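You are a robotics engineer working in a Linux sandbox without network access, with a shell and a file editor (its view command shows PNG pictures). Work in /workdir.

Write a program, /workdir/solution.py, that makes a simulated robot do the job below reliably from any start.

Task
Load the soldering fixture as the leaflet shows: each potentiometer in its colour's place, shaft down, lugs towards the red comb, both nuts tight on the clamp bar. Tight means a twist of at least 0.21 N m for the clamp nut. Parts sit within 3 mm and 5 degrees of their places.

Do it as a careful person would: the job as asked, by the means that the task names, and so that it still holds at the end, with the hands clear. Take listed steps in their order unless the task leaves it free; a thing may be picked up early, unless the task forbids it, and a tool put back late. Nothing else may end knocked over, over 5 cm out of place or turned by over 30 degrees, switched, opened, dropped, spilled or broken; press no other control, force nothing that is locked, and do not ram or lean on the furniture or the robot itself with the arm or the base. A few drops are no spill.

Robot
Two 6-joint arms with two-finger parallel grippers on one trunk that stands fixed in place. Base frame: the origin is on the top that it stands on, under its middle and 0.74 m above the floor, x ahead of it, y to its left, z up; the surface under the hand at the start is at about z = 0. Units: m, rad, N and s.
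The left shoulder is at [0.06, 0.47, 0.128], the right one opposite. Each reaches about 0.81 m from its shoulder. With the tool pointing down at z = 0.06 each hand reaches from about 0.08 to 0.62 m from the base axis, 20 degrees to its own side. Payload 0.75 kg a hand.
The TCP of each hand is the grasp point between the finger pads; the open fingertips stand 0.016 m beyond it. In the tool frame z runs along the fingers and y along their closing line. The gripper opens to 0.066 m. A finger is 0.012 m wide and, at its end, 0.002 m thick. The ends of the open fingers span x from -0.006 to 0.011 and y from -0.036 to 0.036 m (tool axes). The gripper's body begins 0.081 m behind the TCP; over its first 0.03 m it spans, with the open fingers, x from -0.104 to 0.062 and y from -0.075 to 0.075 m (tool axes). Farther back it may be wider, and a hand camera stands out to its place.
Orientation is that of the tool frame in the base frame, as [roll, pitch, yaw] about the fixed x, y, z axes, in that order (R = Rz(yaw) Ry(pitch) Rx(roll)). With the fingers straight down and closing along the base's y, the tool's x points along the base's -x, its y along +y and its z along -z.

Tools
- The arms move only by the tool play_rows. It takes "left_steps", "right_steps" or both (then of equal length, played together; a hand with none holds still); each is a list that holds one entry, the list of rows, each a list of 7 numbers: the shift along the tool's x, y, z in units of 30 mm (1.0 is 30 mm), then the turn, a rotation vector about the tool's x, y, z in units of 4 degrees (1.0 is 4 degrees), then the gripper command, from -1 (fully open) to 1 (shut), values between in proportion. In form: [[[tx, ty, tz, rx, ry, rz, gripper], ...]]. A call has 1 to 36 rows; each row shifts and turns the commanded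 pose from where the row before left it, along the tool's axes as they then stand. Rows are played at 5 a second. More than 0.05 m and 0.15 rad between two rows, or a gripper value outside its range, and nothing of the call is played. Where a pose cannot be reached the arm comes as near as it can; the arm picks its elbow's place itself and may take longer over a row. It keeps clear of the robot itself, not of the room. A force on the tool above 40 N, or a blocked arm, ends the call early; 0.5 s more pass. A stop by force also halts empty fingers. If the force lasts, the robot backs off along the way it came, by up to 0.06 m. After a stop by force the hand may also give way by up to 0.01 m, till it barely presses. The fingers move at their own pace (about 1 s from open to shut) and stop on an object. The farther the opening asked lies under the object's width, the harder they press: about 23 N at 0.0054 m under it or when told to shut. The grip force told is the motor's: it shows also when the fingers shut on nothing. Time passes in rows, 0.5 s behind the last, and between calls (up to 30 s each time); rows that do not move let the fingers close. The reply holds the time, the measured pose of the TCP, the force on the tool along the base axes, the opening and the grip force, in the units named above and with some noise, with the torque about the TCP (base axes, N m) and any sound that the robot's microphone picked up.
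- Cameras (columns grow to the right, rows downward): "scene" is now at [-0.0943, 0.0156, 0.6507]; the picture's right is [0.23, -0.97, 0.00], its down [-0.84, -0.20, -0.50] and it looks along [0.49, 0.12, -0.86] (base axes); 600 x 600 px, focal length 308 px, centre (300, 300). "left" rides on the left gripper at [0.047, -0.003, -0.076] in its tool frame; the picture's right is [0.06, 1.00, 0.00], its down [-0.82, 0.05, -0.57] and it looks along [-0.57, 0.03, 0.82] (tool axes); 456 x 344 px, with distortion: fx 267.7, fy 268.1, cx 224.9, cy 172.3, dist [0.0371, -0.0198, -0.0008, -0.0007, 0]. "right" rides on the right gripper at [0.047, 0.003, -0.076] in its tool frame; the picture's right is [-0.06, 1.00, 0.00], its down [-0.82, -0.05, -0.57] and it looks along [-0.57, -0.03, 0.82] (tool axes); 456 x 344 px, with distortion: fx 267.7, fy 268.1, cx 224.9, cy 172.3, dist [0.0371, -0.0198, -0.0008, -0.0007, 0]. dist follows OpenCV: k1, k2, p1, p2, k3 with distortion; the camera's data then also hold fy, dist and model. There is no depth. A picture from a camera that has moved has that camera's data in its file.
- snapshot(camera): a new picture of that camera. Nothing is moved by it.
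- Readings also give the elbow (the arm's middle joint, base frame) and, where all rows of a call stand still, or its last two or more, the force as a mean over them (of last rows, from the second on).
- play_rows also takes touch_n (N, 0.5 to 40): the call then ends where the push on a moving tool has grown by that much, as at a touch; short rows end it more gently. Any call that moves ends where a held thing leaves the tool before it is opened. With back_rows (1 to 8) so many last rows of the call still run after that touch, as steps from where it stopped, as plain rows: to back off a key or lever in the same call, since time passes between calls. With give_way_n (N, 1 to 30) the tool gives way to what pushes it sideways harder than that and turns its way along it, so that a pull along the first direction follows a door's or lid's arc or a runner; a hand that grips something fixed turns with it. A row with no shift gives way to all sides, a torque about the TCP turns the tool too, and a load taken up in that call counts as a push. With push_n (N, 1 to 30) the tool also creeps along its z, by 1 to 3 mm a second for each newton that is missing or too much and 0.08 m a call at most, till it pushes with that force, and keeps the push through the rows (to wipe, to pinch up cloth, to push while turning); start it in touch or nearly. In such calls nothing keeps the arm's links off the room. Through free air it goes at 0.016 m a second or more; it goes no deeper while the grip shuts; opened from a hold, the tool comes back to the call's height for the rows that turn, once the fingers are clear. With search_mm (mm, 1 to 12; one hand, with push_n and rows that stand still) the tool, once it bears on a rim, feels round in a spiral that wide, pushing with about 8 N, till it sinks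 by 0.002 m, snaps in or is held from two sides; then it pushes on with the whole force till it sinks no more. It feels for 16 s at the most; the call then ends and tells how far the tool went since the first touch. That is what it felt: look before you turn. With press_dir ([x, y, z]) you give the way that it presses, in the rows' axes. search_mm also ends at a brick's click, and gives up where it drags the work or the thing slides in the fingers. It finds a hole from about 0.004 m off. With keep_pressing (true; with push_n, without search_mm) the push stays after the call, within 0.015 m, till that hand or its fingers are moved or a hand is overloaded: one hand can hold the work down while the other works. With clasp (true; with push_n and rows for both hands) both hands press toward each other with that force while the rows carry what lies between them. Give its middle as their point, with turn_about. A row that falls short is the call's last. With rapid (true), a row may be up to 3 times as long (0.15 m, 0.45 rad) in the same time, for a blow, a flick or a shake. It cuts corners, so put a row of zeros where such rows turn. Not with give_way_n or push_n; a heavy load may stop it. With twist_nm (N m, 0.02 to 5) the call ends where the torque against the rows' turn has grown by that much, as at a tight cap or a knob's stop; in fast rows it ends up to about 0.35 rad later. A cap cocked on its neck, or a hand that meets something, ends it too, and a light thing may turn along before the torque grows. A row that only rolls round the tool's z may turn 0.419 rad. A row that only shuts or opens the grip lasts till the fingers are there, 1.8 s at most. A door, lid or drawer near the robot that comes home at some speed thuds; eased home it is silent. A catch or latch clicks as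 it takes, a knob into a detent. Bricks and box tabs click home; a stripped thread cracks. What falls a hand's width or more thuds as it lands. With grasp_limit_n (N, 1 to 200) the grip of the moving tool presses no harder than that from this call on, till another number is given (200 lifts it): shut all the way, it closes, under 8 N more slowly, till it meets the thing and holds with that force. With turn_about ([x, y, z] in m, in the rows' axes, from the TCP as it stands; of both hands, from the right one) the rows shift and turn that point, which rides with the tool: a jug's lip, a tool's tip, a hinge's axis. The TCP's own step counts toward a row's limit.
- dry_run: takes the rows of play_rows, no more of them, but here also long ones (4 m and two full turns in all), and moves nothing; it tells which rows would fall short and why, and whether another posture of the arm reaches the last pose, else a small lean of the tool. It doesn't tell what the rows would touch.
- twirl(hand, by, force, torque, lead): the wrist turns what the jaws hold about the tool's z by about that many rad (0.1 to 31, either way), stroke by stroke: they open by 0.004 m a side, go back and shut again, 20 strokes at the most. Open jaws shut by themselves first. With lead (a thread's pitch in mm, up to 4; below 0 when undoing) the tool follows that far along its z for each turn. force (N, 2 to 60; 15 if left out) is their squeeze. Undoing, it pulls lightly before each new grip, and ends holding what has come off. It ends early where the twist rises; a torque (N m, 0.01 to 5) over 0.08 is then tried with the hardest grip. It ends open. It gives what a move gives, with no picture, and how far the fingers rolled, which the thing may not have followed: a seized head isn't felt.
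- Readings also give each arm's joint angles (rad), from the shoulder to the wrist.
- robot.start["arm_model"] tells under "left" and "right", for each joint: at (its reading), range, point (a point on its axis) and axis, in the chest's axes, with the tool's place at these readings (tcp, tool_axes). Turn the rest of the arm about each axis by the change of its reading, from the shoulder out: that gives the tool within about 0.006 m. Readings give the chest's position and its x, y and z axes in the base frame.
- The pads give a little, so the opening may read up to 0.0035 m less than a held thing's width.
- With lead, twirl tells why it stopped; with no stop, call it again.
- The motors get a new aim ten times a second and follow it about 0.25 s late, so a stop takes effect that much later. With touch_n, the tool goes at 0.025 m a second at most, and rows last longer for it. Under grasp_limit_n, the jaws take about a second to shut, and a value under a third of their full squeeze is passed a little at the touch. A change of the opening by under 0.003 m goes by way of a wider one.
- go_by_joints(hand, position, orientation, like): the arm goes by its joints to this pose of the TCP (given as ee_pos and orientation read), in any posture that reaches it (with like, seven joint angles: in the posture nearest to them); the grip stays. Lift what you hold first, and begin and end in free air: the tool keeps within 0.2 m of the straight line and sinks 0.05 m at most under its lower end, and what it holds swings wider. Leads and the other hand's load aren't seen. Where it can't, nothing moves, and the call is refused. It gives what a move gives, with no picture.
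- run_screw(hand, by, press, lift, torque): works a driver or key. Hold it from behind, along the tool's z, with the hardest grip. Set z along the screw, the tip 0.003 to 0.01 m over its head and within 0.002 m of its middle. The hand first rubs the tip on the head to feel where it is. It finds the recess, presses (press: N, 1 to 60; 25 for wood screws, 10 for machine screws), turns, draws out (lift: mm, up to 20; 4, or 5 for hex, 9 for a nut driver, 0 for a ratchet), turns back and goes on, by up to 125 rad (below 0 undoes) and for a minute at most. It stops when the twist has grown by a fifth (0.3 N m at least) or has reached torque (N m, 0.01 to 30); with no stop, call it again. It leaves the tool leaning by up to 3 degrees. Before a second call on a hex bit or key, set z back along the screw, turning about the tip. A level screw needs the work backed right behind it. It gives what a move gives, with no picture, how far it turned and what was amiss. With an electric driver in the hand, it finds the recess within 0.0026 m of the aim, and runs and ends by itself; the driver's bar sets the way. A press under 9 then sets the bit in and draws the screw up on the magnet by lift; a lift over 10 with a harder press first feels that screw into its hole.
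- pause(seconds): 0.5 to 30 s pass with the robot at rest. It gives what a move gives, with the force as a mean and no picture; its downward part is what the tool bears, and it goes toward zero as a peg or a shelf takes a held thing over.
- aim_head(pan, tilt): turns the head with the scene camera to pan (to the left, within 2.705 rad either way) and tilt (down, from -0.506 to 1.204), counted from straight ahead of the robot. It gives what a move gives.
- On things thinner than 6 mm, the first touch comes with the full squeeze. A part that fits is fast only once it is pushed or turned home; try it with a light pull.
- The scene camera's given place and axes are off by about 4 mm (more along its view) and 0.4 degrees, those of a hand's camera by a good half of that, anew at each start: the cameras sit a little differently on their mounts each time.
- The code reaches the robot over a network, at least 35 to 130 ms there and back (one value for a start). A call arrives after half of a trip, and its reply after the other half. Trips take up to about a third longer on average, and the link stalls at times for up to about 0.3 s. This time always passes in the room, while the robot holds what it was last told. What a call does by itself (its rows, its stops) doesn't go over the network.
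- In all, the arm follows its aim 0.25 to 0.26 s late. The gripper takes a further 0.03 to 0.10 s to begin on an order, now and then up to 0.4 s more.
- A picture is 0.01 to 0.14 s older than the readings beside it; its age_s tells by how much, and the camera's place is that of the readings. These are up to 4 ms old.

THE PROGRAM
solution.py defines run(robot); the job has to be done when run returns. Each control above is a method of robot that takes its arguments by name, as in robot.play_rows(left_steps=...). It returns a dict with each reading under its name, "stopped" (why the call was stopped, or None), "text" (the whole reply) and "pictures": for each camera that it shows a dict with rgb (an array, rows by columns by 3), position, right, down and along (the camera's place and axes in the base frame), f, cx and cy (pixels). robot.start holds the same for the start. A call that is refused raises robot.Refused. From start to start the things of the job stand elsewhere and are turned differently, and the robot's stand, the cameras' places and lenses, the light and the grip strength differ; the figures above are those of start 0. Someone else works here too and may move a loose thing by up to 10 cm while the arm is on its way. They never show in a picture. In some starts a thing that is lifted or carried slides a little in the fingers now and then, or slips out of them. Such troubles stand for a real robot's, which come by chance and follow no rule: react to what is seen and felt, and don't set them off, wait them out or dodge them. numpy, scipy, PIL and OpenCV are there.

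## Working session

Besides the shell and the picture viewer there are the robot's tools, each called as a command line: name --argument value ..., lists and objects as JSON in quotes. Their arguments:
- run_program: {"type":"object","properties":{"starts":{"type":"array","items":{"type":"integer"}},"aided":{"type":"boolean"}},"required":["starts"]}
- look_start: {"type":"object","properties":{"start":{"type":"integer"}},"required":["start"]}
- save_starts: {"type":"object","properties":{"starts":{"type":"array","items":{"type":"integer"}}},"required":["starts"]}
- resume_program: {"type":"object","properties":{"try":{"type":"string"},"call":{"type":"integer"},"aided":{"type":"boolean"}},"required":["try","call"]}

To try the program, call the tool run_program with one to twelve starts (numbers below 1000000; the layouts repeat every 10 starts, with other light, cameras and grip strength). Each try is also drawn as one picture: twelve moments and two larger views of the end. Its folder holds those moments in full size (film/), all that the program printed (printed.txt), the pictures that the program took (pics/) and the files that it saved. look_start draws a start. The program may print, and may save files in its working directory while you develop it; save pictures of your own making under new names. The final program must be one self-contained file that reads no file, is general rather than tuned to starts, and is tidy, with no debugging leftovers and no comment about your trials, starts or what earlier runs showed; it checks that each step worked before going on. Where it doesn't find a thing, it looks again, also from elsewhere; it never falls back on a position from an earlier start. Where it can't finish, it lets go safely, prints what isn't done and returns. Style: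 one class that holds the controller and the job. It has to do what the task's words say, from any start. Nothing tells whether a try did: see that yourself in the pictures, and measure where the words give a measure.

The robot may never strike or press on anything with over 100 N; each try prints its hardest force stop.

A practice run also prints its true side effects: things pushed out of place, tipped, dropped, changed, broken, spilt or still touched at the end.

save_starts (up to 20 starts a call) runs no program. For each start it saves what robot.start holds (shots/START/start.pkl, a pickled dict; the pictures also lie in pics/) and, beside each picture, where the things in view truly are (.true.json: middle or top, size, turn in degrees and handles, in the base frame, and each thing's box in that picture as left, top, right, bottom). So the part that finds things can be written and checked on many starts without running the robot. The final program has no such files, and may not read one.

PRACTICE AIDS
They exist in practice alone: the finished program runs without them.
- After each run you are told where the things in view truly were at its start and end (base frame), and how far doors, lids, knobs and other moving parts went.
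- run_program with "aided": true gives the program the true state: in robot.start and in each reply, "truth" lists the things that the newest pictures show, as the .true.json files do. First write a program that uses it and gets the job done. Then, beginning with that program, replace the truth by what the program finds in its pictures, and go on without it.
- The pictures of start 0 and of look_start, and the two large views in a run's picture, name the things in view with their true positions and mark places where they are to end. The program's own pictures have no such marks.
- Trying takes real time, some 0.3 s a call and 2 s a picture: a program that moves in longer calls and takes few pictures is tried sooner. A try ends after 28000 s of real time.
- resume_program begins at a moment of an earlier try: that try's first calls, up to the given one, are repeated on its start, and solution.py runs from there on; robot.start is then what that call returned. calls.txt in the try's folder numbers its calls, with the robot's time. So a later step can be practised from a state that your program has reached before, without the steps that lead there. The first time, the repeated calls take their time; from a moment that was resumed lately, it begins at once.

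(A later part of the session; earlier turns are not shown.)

View /workdir/tmp/c.png

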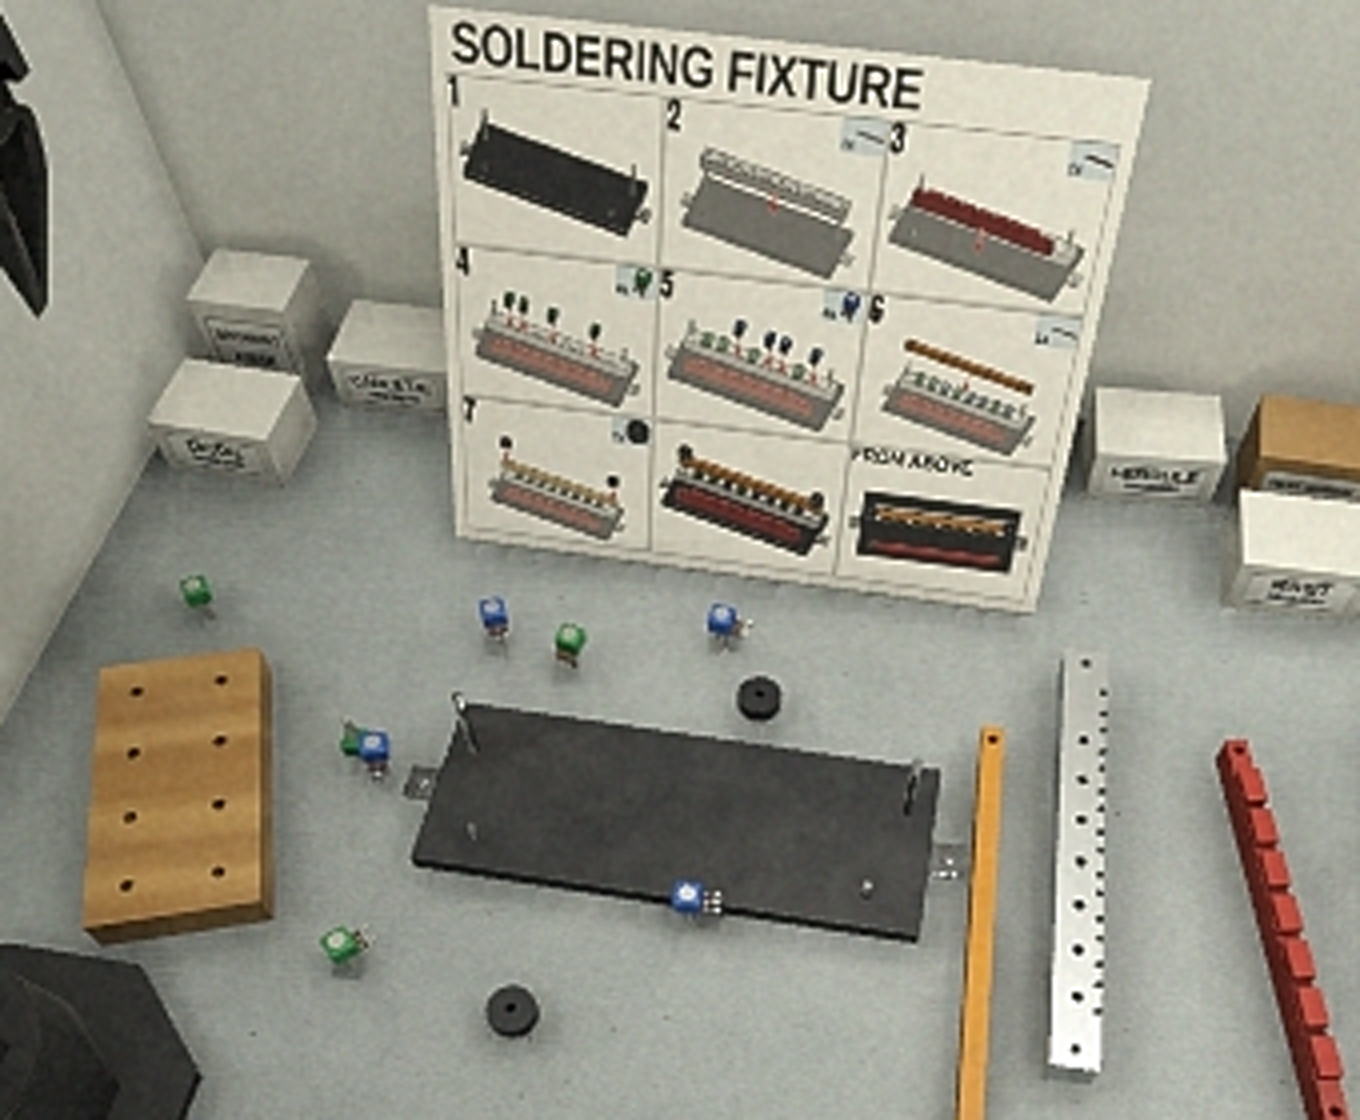

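View /workdir/tmp/b.png

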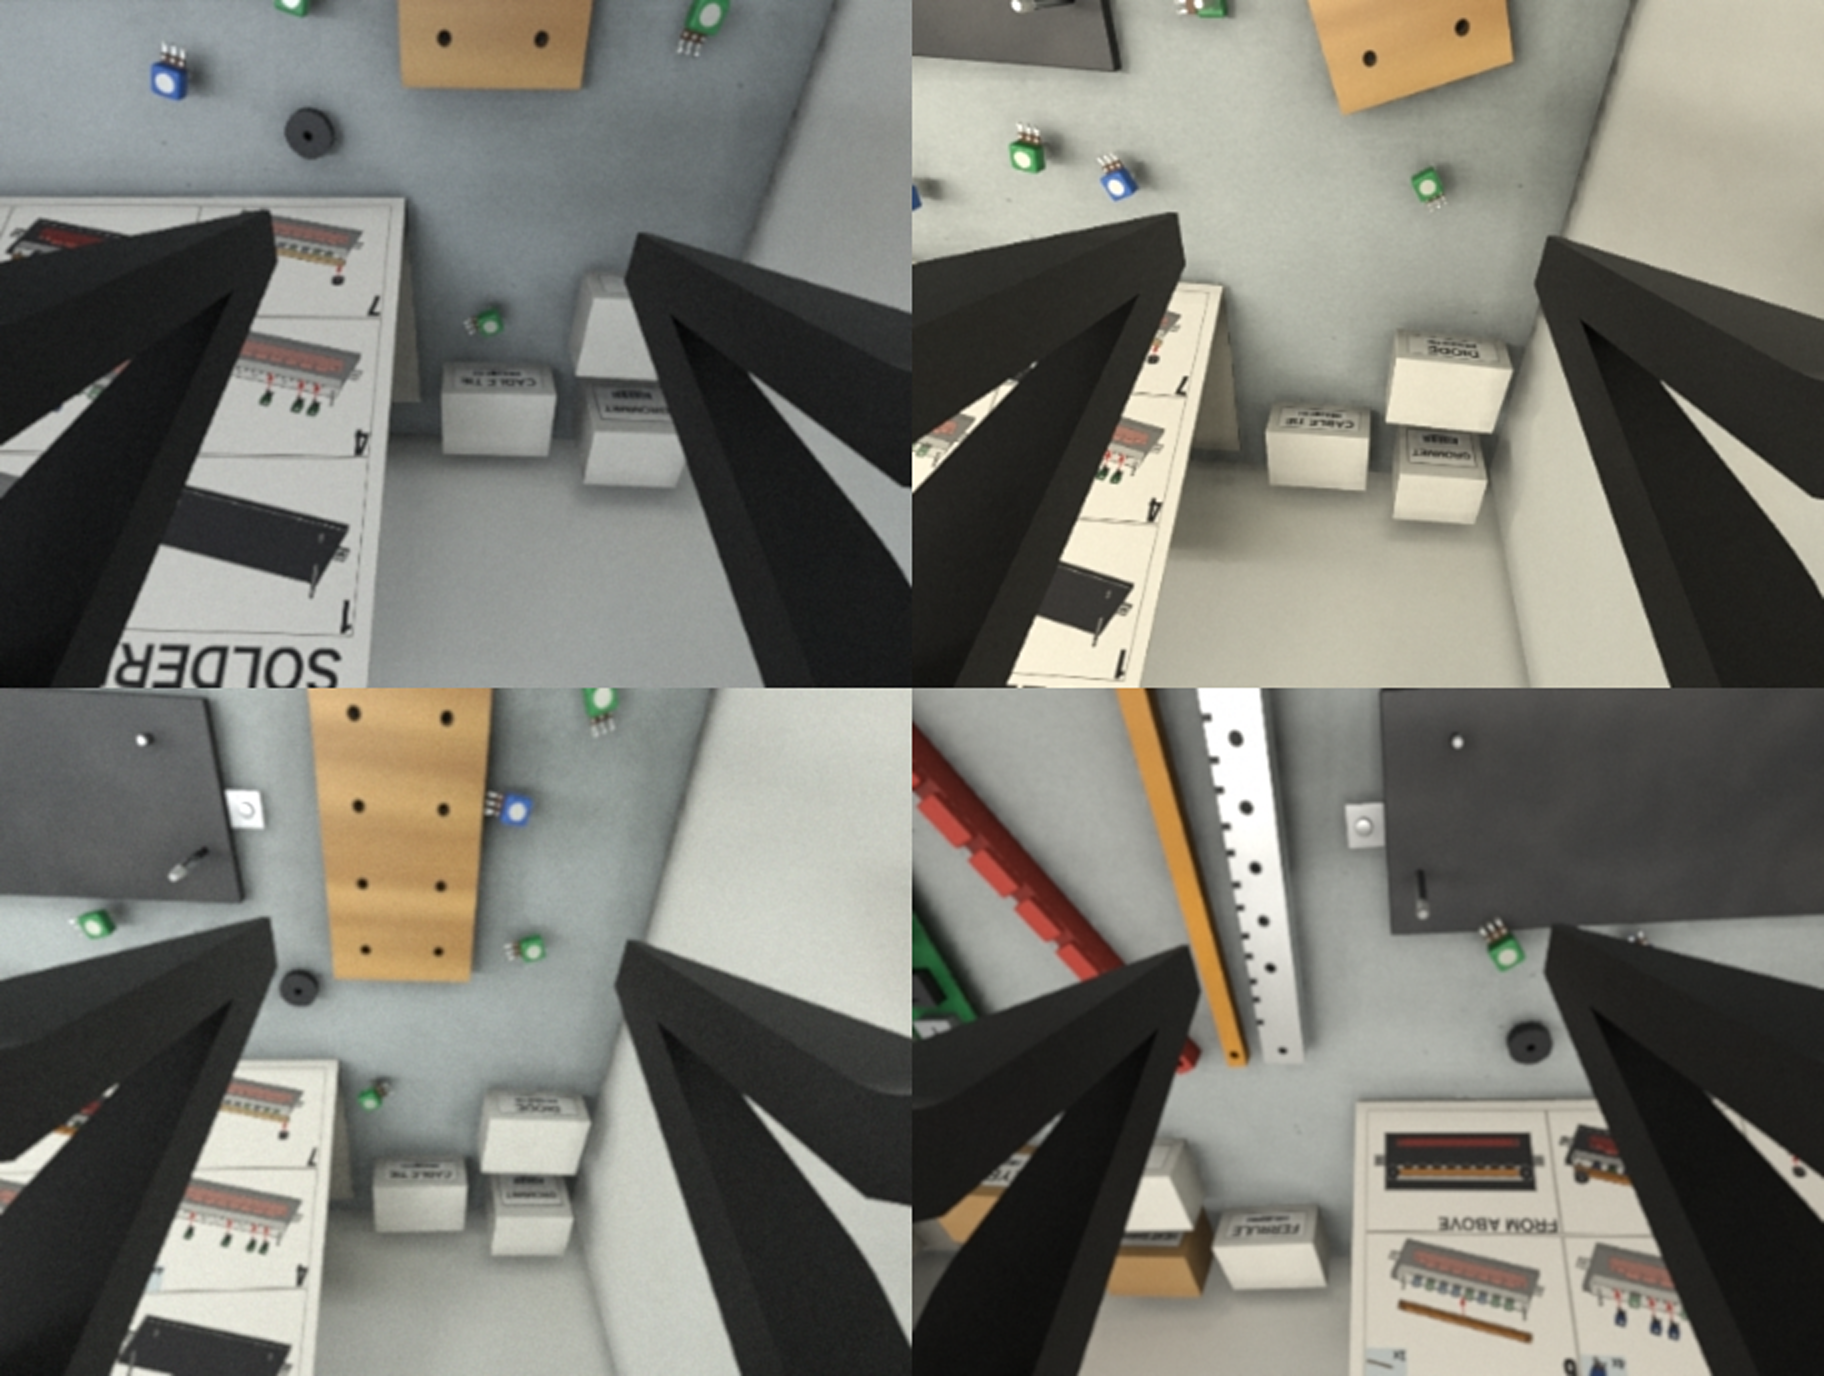

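```bash
cd /workdir; cat > solution.py <<'EOF'
import numpy as np, pickle, cv2
from scipy.spatial.transform import Rotation as Rot
def down(head, tilt=0):
    return Rot.from_euler('z',head,degrees=True).as_matrix()@Rot.from_euler('y',-tilt,degrees=True).as_matrix()@np.diag([-1.,1,-1])
def run(robot):
    log=[]
    def go(hand,p,R):
        try:
            r=robot.go_by_joints(hand=hand,position=[float(x) for x in p],orientation=Rot.from_matrix(R).as_euler('xyz').tolist())
        except robot.Refused as e:
            print('refused',p,e); return None
        print('go',np.round(p,4),r[hand+'_ee_pos'],r['t'],r['stopped'])
        return r
    def look(hand,target,head,tilt,dist,name,off=15):
        R=down(head,tilt)
        a=np.radians(35-off)
        d=R@np.array([-np.sin(a),0,np.cos(a)])
        cam=np.array(target)-d*dist
        p=cam-R@np.array([0.047,0,-0.076])
        if go(hand,p,R) is None: return
        s=robot.snapshot(camera=hand)
        log.append((name,{k:v for k,v in s.items()}))
        cv2.imwrite(name+'.png',s['pictures'][hand]['rgb'][:,:,::-1])
        if len(log)==1: print(s['text'], s.keys())
    go('left',[0.3,0.3,0.25],down(0))
    look('left',[0.58,0.27,0.13],0,40,0.17,'leaf1',10)
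    look('left',[0.58,0.15,0.13],0,40,0.17,'leaf2',10)
    look('left',[0.58,0.03,0.13],0,40,0.17,'leaf3',10)
    look('left',[0.56,0.03,0.06],0,25,0.17,'leaf4',10)
    look('left',[0.56,0.15,0.06],0,25,0.17,'leaf5',10)
    look('left',[0.61,0.15,0.2],0,40,0.17,'leaf6',10)
    look('left',[0.61,0.03,0.2],0,40,0.17,'leaf7',10)
    look('left',[0.28,0.15,0.0],0,0,0.32,'plate1')
    look('left',[0.32,0.28,0.02],0,0,0.15,'plate2')
    look('left',[0.32,0.0,0.02],0,0,0.15,'plate3')
    look('left',[0.23,0.02,0.02],0,0,0.15,'plate4')
    look('left',[0.32,0.0,0.03],-70,45,0.14,'plate5',5)
    look('left',[0.157,0.233,0.02],-70,0,0.13,'pot1')
    look('left',[0.157,0.233,0.02],-70,45,0.13,'pot2',5)
    look('left',[0.138,0.082,0.01],-70,0,0.13,'nut1')
    look('left',[0.138,0.082,0.01],-70,45,0.13,'nut2',5)
    go('left',[0.3,0.4,0.25],down(0))
    look('right',[0.22,-0.19,0.0],90,0,0.28,'bars1')
    look('right',[0.205,-0.105,0.02],90,0,0.14,'nest1')
    look('right',[0.32,-0.11,0.02],90,0,0.14,'nest2')
    look('right',[0.30,-0.11,0.02],90,45,0.14,'nest3',5)
    look('right',[0.32,-0.11,0.02],0,0,0.14,'nest4')
    look('right',[0.33,-0.17,0.01],90,0,0.14,'clamp1')
    look('right',[0.38,-0.275,0.02],90,0,0.14,'comb1')
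    look('right',[0.38,-0.275,0.02],0,0,0.14,'comb2')
    look('right',[0.38,-0.275,0.02],60,25,0.14,'comb3')
    go('right',[0.3,-0.3,0.25],down(0))
    for g in (-1,-0.5,0,0.3,0.6,1):
        r=robot.play_rows(right_steps=[[[0,0,0,0,0,0,g]]*3])
        print(g,r['right_opening'],r['right_ee_pos'],list(r['pictures']),r['t'])
        s=robot.snapshot(camera='right')
        log.append(('grip%.1f'%g,dict(s)))
    print(r['text'])
    pickle.dump(log,open('log.pkl','wb'))
EOF
```

```text
(no output)
```

run_program --starts '[0]'

```text
start 0: the program ran to its end; ended at 55 s after 64 calls; force stops 1, the hardest at 51 N; side effects: none; picture: runs/003_start0/film.png
truly, at the start (base frame, m): nest bar middle [0.205, -0.105, 0.013], turned -4.0 degrees; clamp bar middle [0.225, -0.197, 0.007], turned 13.0 degrees; lead comb middle [0.294, -0.278, 0.014], turned -177.0 degrees; green potentiometer middle [0.141, 0.342, 0.016], turned 21.0 degrees; green potentiometer middle [0.395, 0.313, 0.016], turned 61.0 degrees; blue potentiometer middle [0.352, 0.523, 0.016], turned 94.0 degrees; green potentiometer middle [0.389, 0.175, 0.016], turned 38.0 degrees; blue potentiometer middle [0.44, 0.332, 0.016], turned -13.0 degrees; blue potentiometer middle [0.343, 0.28, 0.016], turned 44.0 degrees; green potentiometer middle [0.247, 0.542, 0.016], turned 86.0 degrees; blue potentiometer middle [0.157, 0.233, 0.016], turned -151.0 degrees; clamp nut middle [0.138, 0.082, 0.008], turned 68.0 degrees; clamp nut middle [0.377, 0.122, 0.008], turned 94.0 degrees; thumb nut middle [0.403, -0.468, 0.008], turned 90.0 degrees; thumb nut middle [0.338, -0.468, 0.008], turned 90.0 degrees; spacer middle [0.273, -0.468, 0.017], turned 90.0 degrees
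truly, at the end (base frame, m): nest bar middle [0.125, -0.103, 0.013], turned -5.0 degrees; clamp bar middle [0.224, -0.198, 0.007], turned 12.0 degrees; lead comb middle [0.294, -0.278, 0.014], turned -177.0 degrees; green potentiometer middle [0.141, 0.342, 0.016], turned 21.0 degrees; green potentiometer middle [0.395, 0.313, 0.016], turned 61.0 degrees; blue potentiometer middle [0.352, 0.523, 0.016], turned 94.0 degrees; green potentiometer middle [0.389, 0.175, 0.016], turned 38.0 degrees; blue potentiometer middle [0.44, 0.332, 0.016], turned -13.0 degrees; blue potentiometer middle [0.343, 0.28, 0.016], turned 44.0 degrees; green potentiometer middle [0.247, 0.542, 0.016], turned 86.0 degrees; blue potentiometer middle [0.163, 0.244, 0.008], turned -136.0 degrees; clamp nut middle [0.12, 0.059, 0.008], turned 70.0 degrees; clamp nut middle [0.377, 0.122, 0.008], turned 94.0 degrees; dimmer board middle [0.308, -0.365, 0.029], turned 0.0 degrees; potentiometer rack middle [0.288, 0.405, 0.012], turned -90.0 degrees; spacer middle [0.273, -0.468, 0.017], turned 90.0 degrees
5.4 None
go [0.3035 0.0453 0.0457] [0.3007, 0.0286, 0.0546] 17.1 stopped (left hand): the force on the tool passed its limit at 51 N (the readings are from after the stop); the commanded pose is now the measured one
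go [0.1579 0.2306 0.0662] [0.158, 0.2302, 0.0606] 18.8 None
go [0.1438 0.2693 0.0331] [0.1785, 0.2592, 0.0296] 20.6 stopped (left hand): the arm was blocked (upper arm on something outside); the commanded pose is now the measured one
go [0.1389 0.0796 0.0562] [0.1402, 0.0846, 0.0515] 22.5 None
go [0.1248 0.1183 0.0231] [0.1244, 0.1203, 0.014] 24.8 None
go [0.3  0.4  0.25] [0.3003, 0.3982, 0.2407] 27.7 None
go [ 0.22   -0.2388  0.1871] [0.2215, -0.2383, 0.1801] 29.6 None
go [ 0.205  -0.1059  0.0756] [0.2037, -0.1126, 0.0716] 30.9 None
go [ 0.32   -0.1109  0.0756] [0.3162, -0.1139, 0.0705] 31.9 None
go [ 0.3    -0.1583  0.0357] [0.2968, -0.1583, 0.0245] 34.3 None
go [ 0.3191 -0.11    0.0756] [0.317, -0.1136, 0.0702] 37.3 None
go [ 0.33   -0.1709  0.0656] [0.3274, -0.1724, 0.0505] 39.3 None
go [ 0.38   -0.2759  0.0756] [0.3775, -0.2755, 0.0619] 40.5 None
go [ 0.3791 -0.275   0.0756] [0.3775, -0.2763, 0.0624] 42.4 None
go [ 0.3679 -0.296   0.07  ] [0.3653, -0.2961, 0.0595] 44.4 None
go [ 0.3  -0.3   0.25] [0.3011, -0.2992, 0.2361] 46.3 None
-1 0.066 [0.3009, -0.2992, 0.2367] [] 47.5
-0.5 0.0502 [0.3008, -0.2993, 0.2377] [] 49.3
0 0.033 [0.3013, -0.2992, 0.2385] [] 50.7
0.3 0.0231 [0.3008, -0.2987, 0.239] [] 52.0
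0.6 0.0129 [0.301, -0.2991, 0.2398] [] 53.4
1 0.0 [0.3006, -0.2986, 0.2401] [] 54.8
t: 54.8
left_ee_pos: [0.3003, 0.3993, 0.2446]
left_orientation: [3.135, -0.016, 3.14]
left_wrist_force: [0.7, 0.4, -0.3]
left_mean force: [0.86, -0.08, -0.23]
left_wrist_torque: [0.0, -0.03, -0.05]
left_opening: 0.062
left_grip_force: 0.1
left_joint angles: [0.288, -0.346, 0.0, 1.871, -0.003, 1.634, 0.286]
left_elbow: [0.0159, 0.4831, 0.4298]
right_ee_pos: [0.3006, -0.2986, 0.2401]
right_orientation: [-3.126, -0.026, 3.138]
right_wrist_force: [0.7, 1.3, -1.0]
right_mean force: [0.59, 0.86, -1.39]
right_wrist_torque: [0.06, -0.09, 0.03]
right_opening: 0.0
right_grip_force: 17.9
right_joint angles: [0.616, -0.19, 0.0, 1.742, 0.003, 1.621, 0.62]
right_elbow: [0.0611, -0.4691, 0.434]
right joints allow a turn about the tool's z of: [2.443, -3.665]
chest position: [-0.0, -0.0, 0.1278]
chest axes: [[1.0, 0.0, 0.0], [0.0, 1.0, 0.0], [0.0, 0.0, 1.0]]
head pan, tilt: [0.234, 1.044]
hardest press of base, trunk or arm so far: 75 N
stops so far: 2, the hardest at 51 N
```

```bash
cd /workdir; ls runs/003_start0 runs/003_start0/*/ | head -120; head -20 runs/003_start0/printed.txt | cut -c1-300; head -8 runs/003_start0/calls.txt | cut -c1-300
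cat > mont.py <<'EOF'
import sys,cv2,numpy as np
# usage: mont.py out cols scale rot files...
out,cols,sc,rot=sys.argv[1],int(sys.argv[2]),float(sys.argv[3]),int(sys.argv[4])
ims=[]
for f in sys.argv[5:]:
    im=cv2.imread(f)
    if im is None: print('missing',f); continue
    if rot: im=im[::-1,::-1]
    im=cv2.resize(im,None,fx=sc,fy=sc,interpolation=cv2.INTER_CUBIC if sc>1 else cv2.INTER_AREA)
    cv2.putText(im,f.split('/')[-1],(4,14),0,0.5,(0,255,255),1)
    ims.append(im)
h=max(i.shape[0] for i in ims);w=max(i.shape[1] for i in ims)
ims=[np.pad(i,((0,h-i.shape[0]),(0,w-i.shape[1]),(0,0))) for i in ims]
while len(ims)%cols: ims.append(ims[0]*0)
cv2.imwrite(out,np.vstack([np.hstack(ims[i:i+cols]) for i in range(0,len(ims),cols)]))
EOF
d=runs/003_start0; python3 mont.py tmp/a.png 2 2 1 $(find $d -name 'leaf[1245].png' | sort)
```

```text
runs/003_start0:
bars1.png
calls.txt
clamp1.png
comb1.png
comb2.png
comb3.png
film
film.png
leaf1.png
leaf2.png
leaf3.png
leaf4.png
leaf5.png
leaf6.png
log.pkl
nest1.png
nest2.png
nest3.png
nest4.png
nut1.png
nut2.png
pics
plate1.png
plate2.png
plate3.png
plate4.png
plate5.png
pot1.png
pot2.png
printed.txt
solution.py

runs/003_start0/film/:
00_0s.png
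01_6s.png
02_11s.png
03_17s.png
04_22s.png
05_28s.png
06_28s.png
07_34s.png
08_39s.png
09_44s.png
10_51s.png
11_55s.png

runs/003_start0/pics/:
000_left.json
000_left.png
000_right.json
000_right.png
000_scene.json
000_scene.png
003_left.json
003_left.png
005_left.json
005_left.png
008_left.json
008_left.png
010_left.json
010_left.png
012_left.json
012_left.png
014_left.json
014_left.png
018_left.json
018_left.png
020_left.json
020_left.png
022_left.json
022_left.png
024_left.json
024_left.png
027_left.json
027_left.png
029_left.json
029_left.png
031_left.json
031_left.png
034_left.json
034_left.png
036_left.json
036_left.png
040_right.json
040_right.png
042_right.json
042_right.png
044_right.json
044_right.png
047_right.json
047_right.png
049_right.json
049_right.png
052_right.json
052_right.png
054_right.json
054_right.png
056_right.json
056_right.png
059_right.json
059_right.png
062_right.json
062_right.png
064_right.json
064_right.png
067_right.json
067_right.png
069_right.json
069_right.png
071_right.json
071_right.png
073_right.json
073_right.png
go [0.3  0.3  0.25] [0.2981, 0.303, 0.246] 1.2 None
go [0.5108 0.27   0.1738] [0.5097, 0.2694, 0.1722] 3.0 None
taken dict_keys(['stopped', 'text', 'taken', 'pictures'])
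go [0.5108 0.15   0.1738] [0.5091, 0.1533, 0.1651] 4.2 None
go [0.5108 0.03   0.1738] [0.5109, 0.0328, 0.1642] 5.7 None
go [0.5045 0.03   0.1203] [0.5023, 0.0304, 0.1113] 6.8 None
go [0.5045 0.15   0.1203] [0.5027, 0.1496, 0.0957] 8.3 None
go [0.5408 0.15   0.2438] [0.5427, 0.1487, 0.2129] 9.4 None
refused [0.54078362 0.03       0.24383674] it found no way there; nothing moved
go [0.2176 0.15   0.2247] [0.2218, 0.1466, 0.214] 10.8 None
go [0.3157 0.28   0.085 ] [0.3135, 0.2797, 0.0766] 12.2 None
go [0.3157 0.     0.085 ] [0.3153, 0.0039, 0.0774] 14.2 None
go [0.2257 0.02   0.085 ] [0.2266, 0.0226, 0.0643] 15.4 None
go [0.3035 0.0453 0.0457] [0.3007, 0.0286, 0.0546] 17.1 stopped (left hand): the force on the tool passed its limit at 51 N (the readings are from after the stop); the commanded pose is now the measured one
go [0.1579 0.2306 0.0662] [0.158, 0.2302, 0.0606] 18.8 None
go [0.1438 0.2693 0.0331] [0.1785, 0.2592, 0.0296] 20.6 stopped (left hand): the arm was blocked (upper arm on something outside); the commanded pose is now the measured one
go [0.1389 0.0796 0.0562] [0.1402, 0.0846, 0.0515] 22.5 None
go [0.1248 0.1183 0.0231] [0.1244, 0.1203, 0.014] 24.8 None
go [0.3  0.4  0.25] [0.3003, 0.3982, 0.2407] 27.7 None
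go [ 0.22   -0.2388  0.1871] [0.2215, -0.2383, 0.1801] 29.6 None
1 1.2 s go_by_joints
2 3.0 s go_by_joints
3 3.0 s snapshot
4 4.2 s go_by_joints
5 4.2 s snapshot
6 5.7 s go_by_joints
7 5.7 s snapshot
8 6.8 s go_by_joints
```

View /workdir/tmp/a.png

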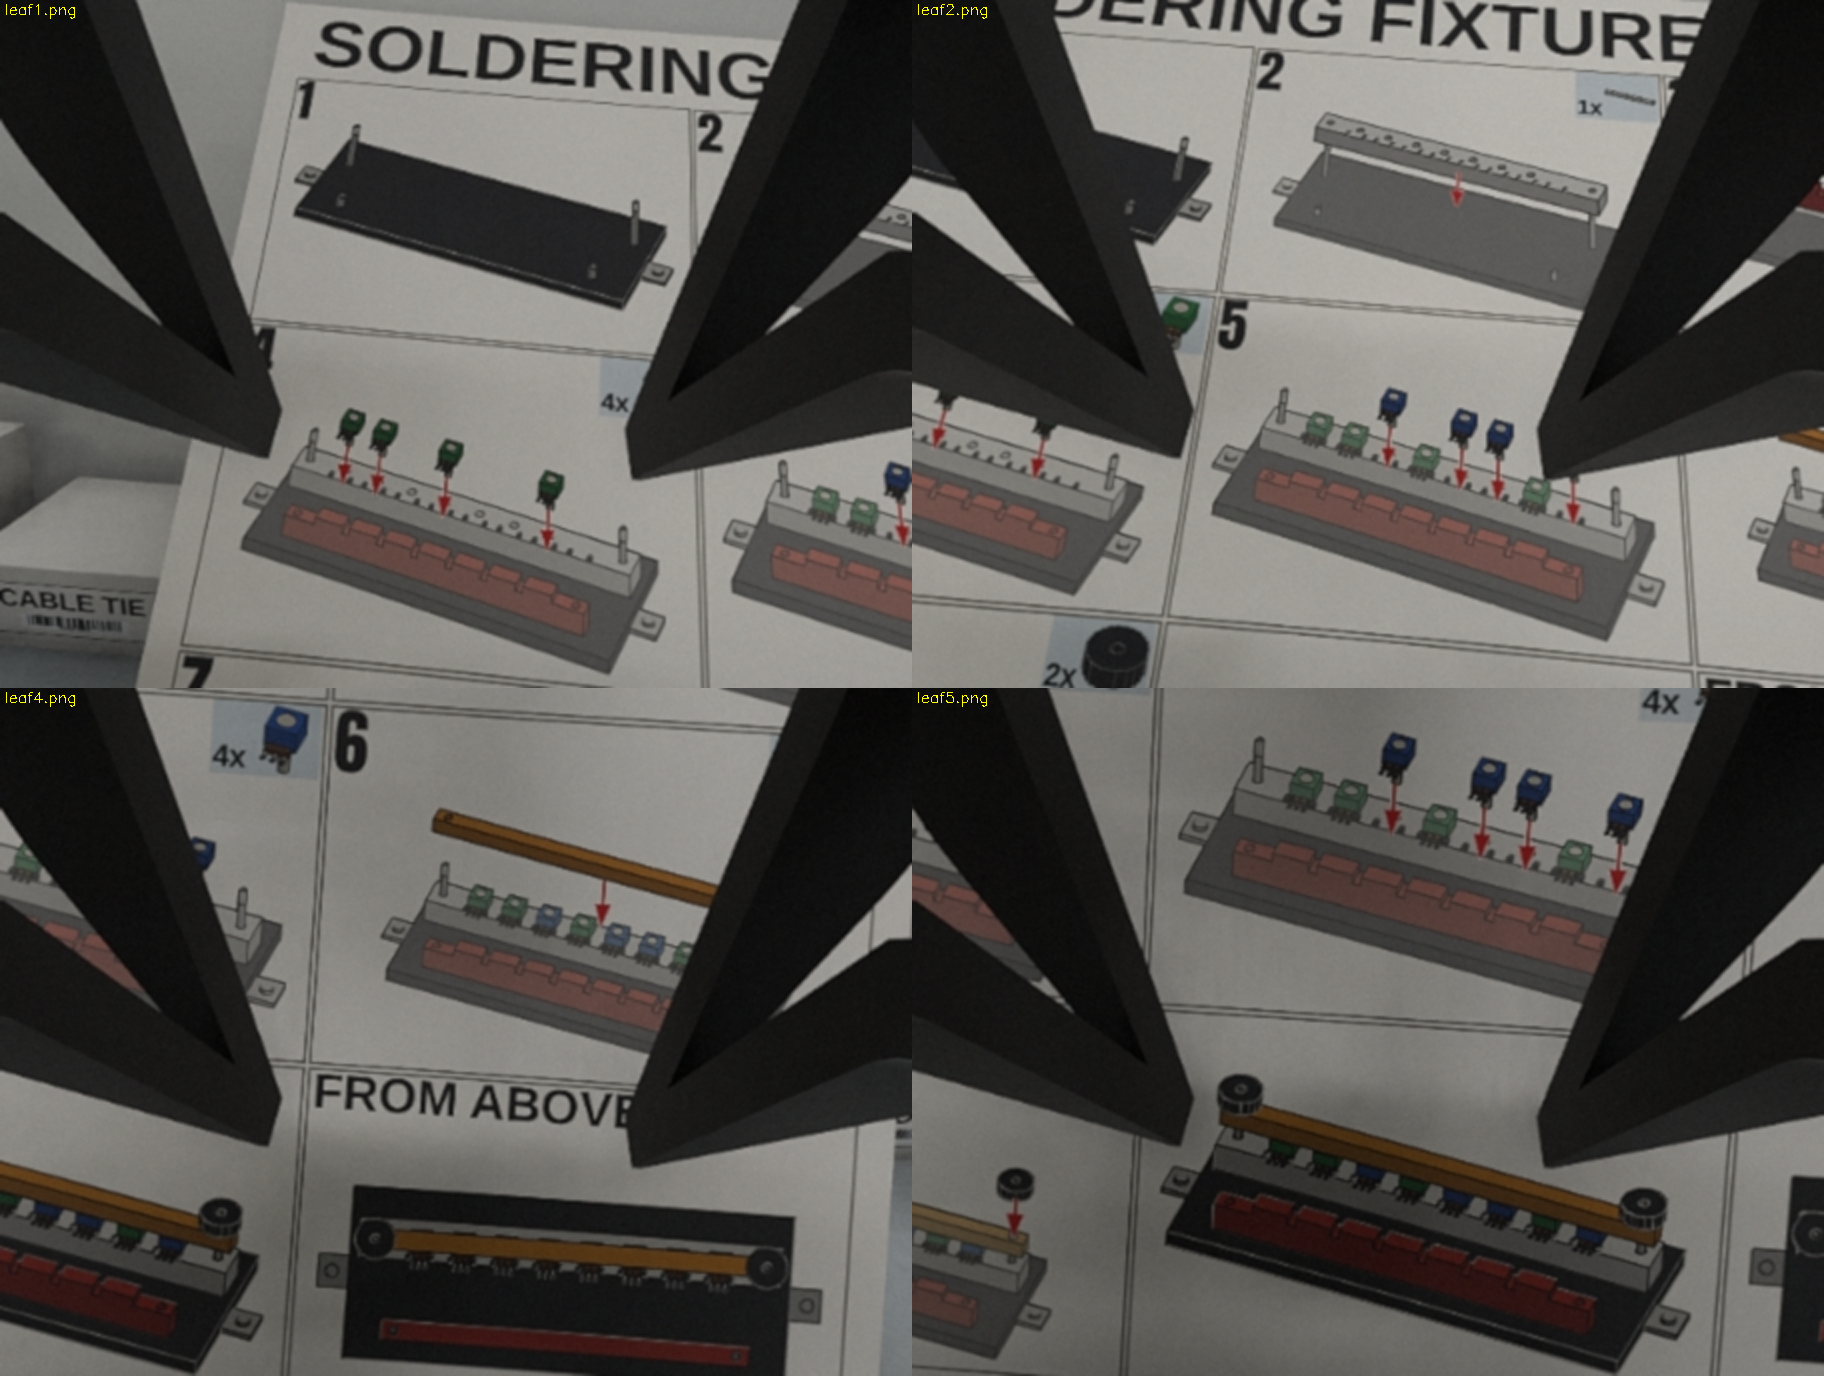

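```bash
cd /workdir; d=runs/003_start0; python3 mont.py tmp/a.png 3 1.4 1 $d/plate1.png $d/plate2.png $d/plate3.png $d/plate4.png $d/plate5.png $d/pot1.png $d/pot2.png $d/nut1.png $d/nut2.png;  python3 mont.py tmp/b.png 3 1.4 1 $d/bars1.png $d/nest[1-4].png $d/clamp1.png $d/comb[1-3].png
```

```text
(no output)
```

View /workdir/tmp/a.png

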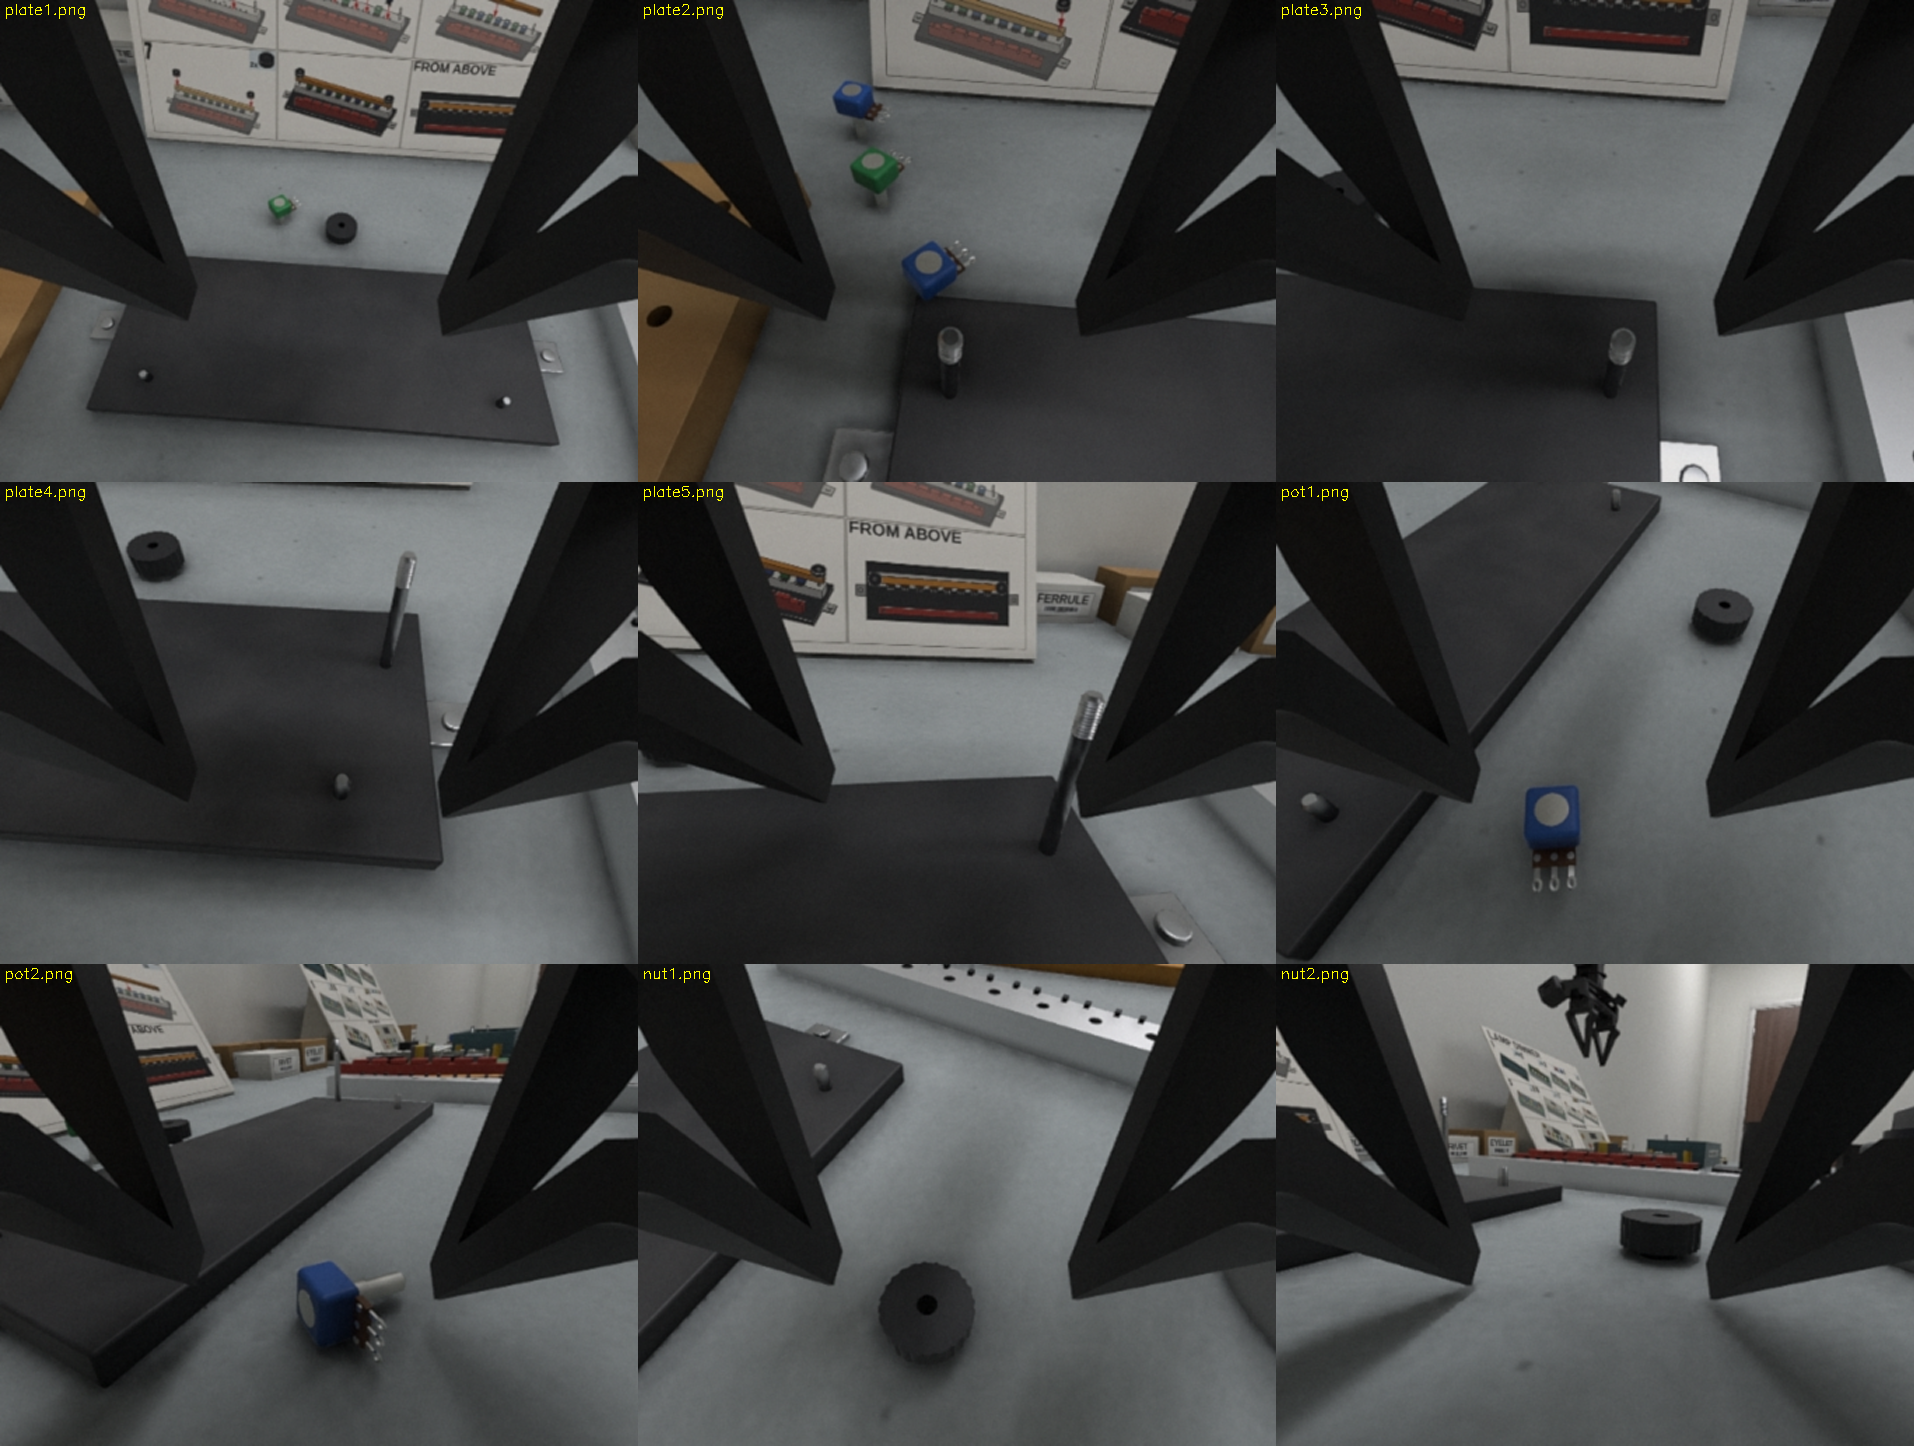

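View /workdir/tmp/b.png

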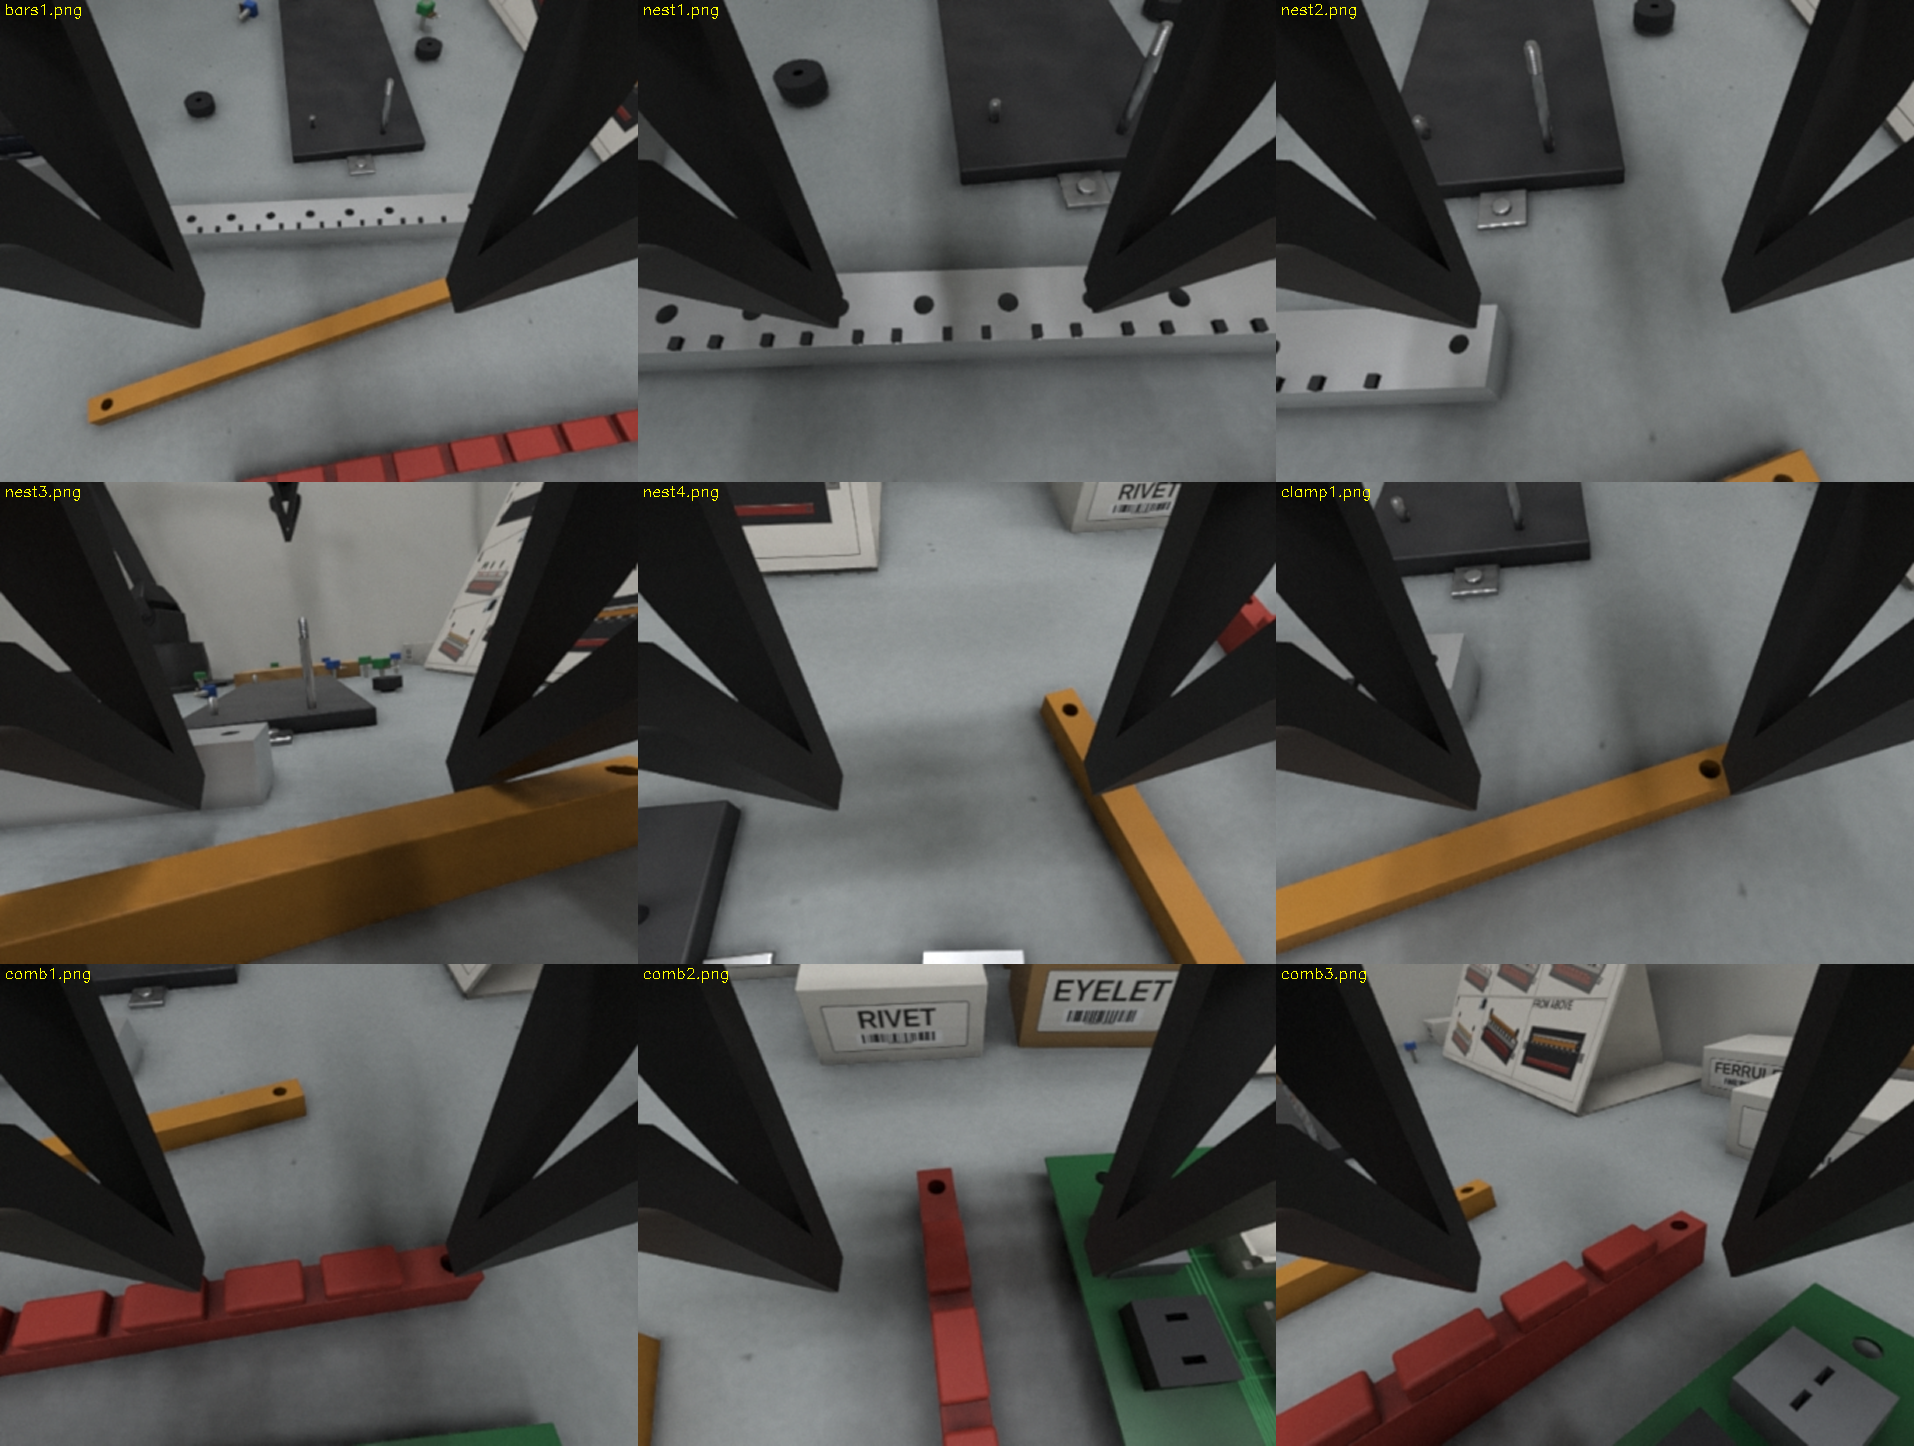

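```bash
cd /workdir; cat > solution.py <<'EOF'
import numpy as np, pickle, cv2, time
from scipy.spatial.transform import Rotation as Rot
def down(head, tilt=0):
    return Rot.from_euler('z',head,degrees=True).as_matrix()@Rot.from_euler('y',-tilt,degrees=True).as_matrix()@np.diag([-1.,1,-1])
def run(robot):
    log=[]
    H='left'
    def rec(tag,r,**k):
        log.append((tag,{a:b for a,b in r.items() if a!='text'},k)); return r
    def go(p,R):
        r=robot.go_by_joints(hand=H,position=[float(x) for x in p],orientation=Rot.from_matrix(R).as_euler('xyz').tolist())
        return rec('go',r,p=p,R=R)
    def rows(rs,**k):
        return rec('rows',robot.play_rows(left_steps=[[[float(x) for x in q] for q in rs]],**k),rows=rs)
    def show(tag,r,p,R):
        e=np.array(r[H+'_ee_pos'])-p
        w=Rot.from_matrix(Rot.from_euler('xyz',r[H+'_orientation']).as_matrix()@R.T).as_rotvec(degrees=True)
        print(tag,'t',r['t'],'err mm',np.round(e*1e3,1),'deg',np.round(w,2),'F',r[H+'_wrist_force'],r['stopped'])
    p=np.array([0.32,0.15,0.14]);R=down(0)
    r=go(p,R);show('go',r,p,R)
    for i in range(4):
        r=rec('pause',robot.pause(seconds=2));show('pause',r,p,R)
    for i in range(3):
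        r=rows([[0,0,0,0,0,0,-1]]*1);show('zero',r,p,R)
    for i in range(3):
        r=rows([[0,0,0,0,0,0,-1]]*10);show('zero10',r,p,R)
    p0=p.copy()
    for ax in range(3):
        for s in [1]*8+[-1]*10:
            d=np.zeros(3);d[ax]=s*0.001
            p=p+d
            r=rows([list(R.T@d/0.03)+[0,0,0,-1]]);show(f'step {ax} cmd {np.round((p-p0)*1e3)[ax]}',r,p0,R)
    for amp in (0.003,0.006,0.01):
      for rep in range(2):
        # decaying dither
        pts=[np.array([1,1,1.])*amp*(-0.8)**k for k in range(12)]+[np.zeros(3)]
        prev=np.zeros(3);rs=[]
        for q in pts:
            rs.append(list(R.T@(q-prev)/0.03)+[0,0,0,-1]);prev=q
        r=rows(rs);show(f'dither {amp}',r,p,R)
    for d in ([0.03,0,0],[-0.03,0,0],[0,0.03,0],[0,-0.03,0],[0,0,0.03],[0,0,-0.03]):
        d=np.array(d);p=p+d
        r=rows([list(R.T@d/0.03/3)+[0,0,0,-1]]*3);show(f'move {d}',r,p,R)
        r=rec('pause',robot.pause(seconds=1));show('pause',r,p,R)
    print(r['text'])
    # calibration pictures
    rng=np.random.default_rng(0)
    for i in range(36):
        head=rng.uniform(-150,60);tilt=rng.uniform(-25,15)
        R=down(head,tilt)@Rot.from_euler('x',rng.uniform(-8,8),degrees=True).as_matrix()
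        a=np.radians(17)
        d=R@np.array([-np.sin(a),0,np.cos(a)])
        cam=np.array([0.28+rng.uniform(-.03,.03),0.15+rng.uniform(-.08,.08),0])-d*rng.uniform(0.24,0.34)
        p=cam-R@np.array([0.047,0,-0.076])
        if p[2]<0.14 or np.hypot(p[0],p[1])<0.2: continue
        try: r=go(p,R)
        except robot.Refused as e: print('refused');continue
        r=rec('pause',robot.pause(seconds=0.5))
        rec('snap',robot.snapshot(camera=H))
    pickle.dump(log,open('log.pkl','wb'))
EOF
```

```text
(no output)
```

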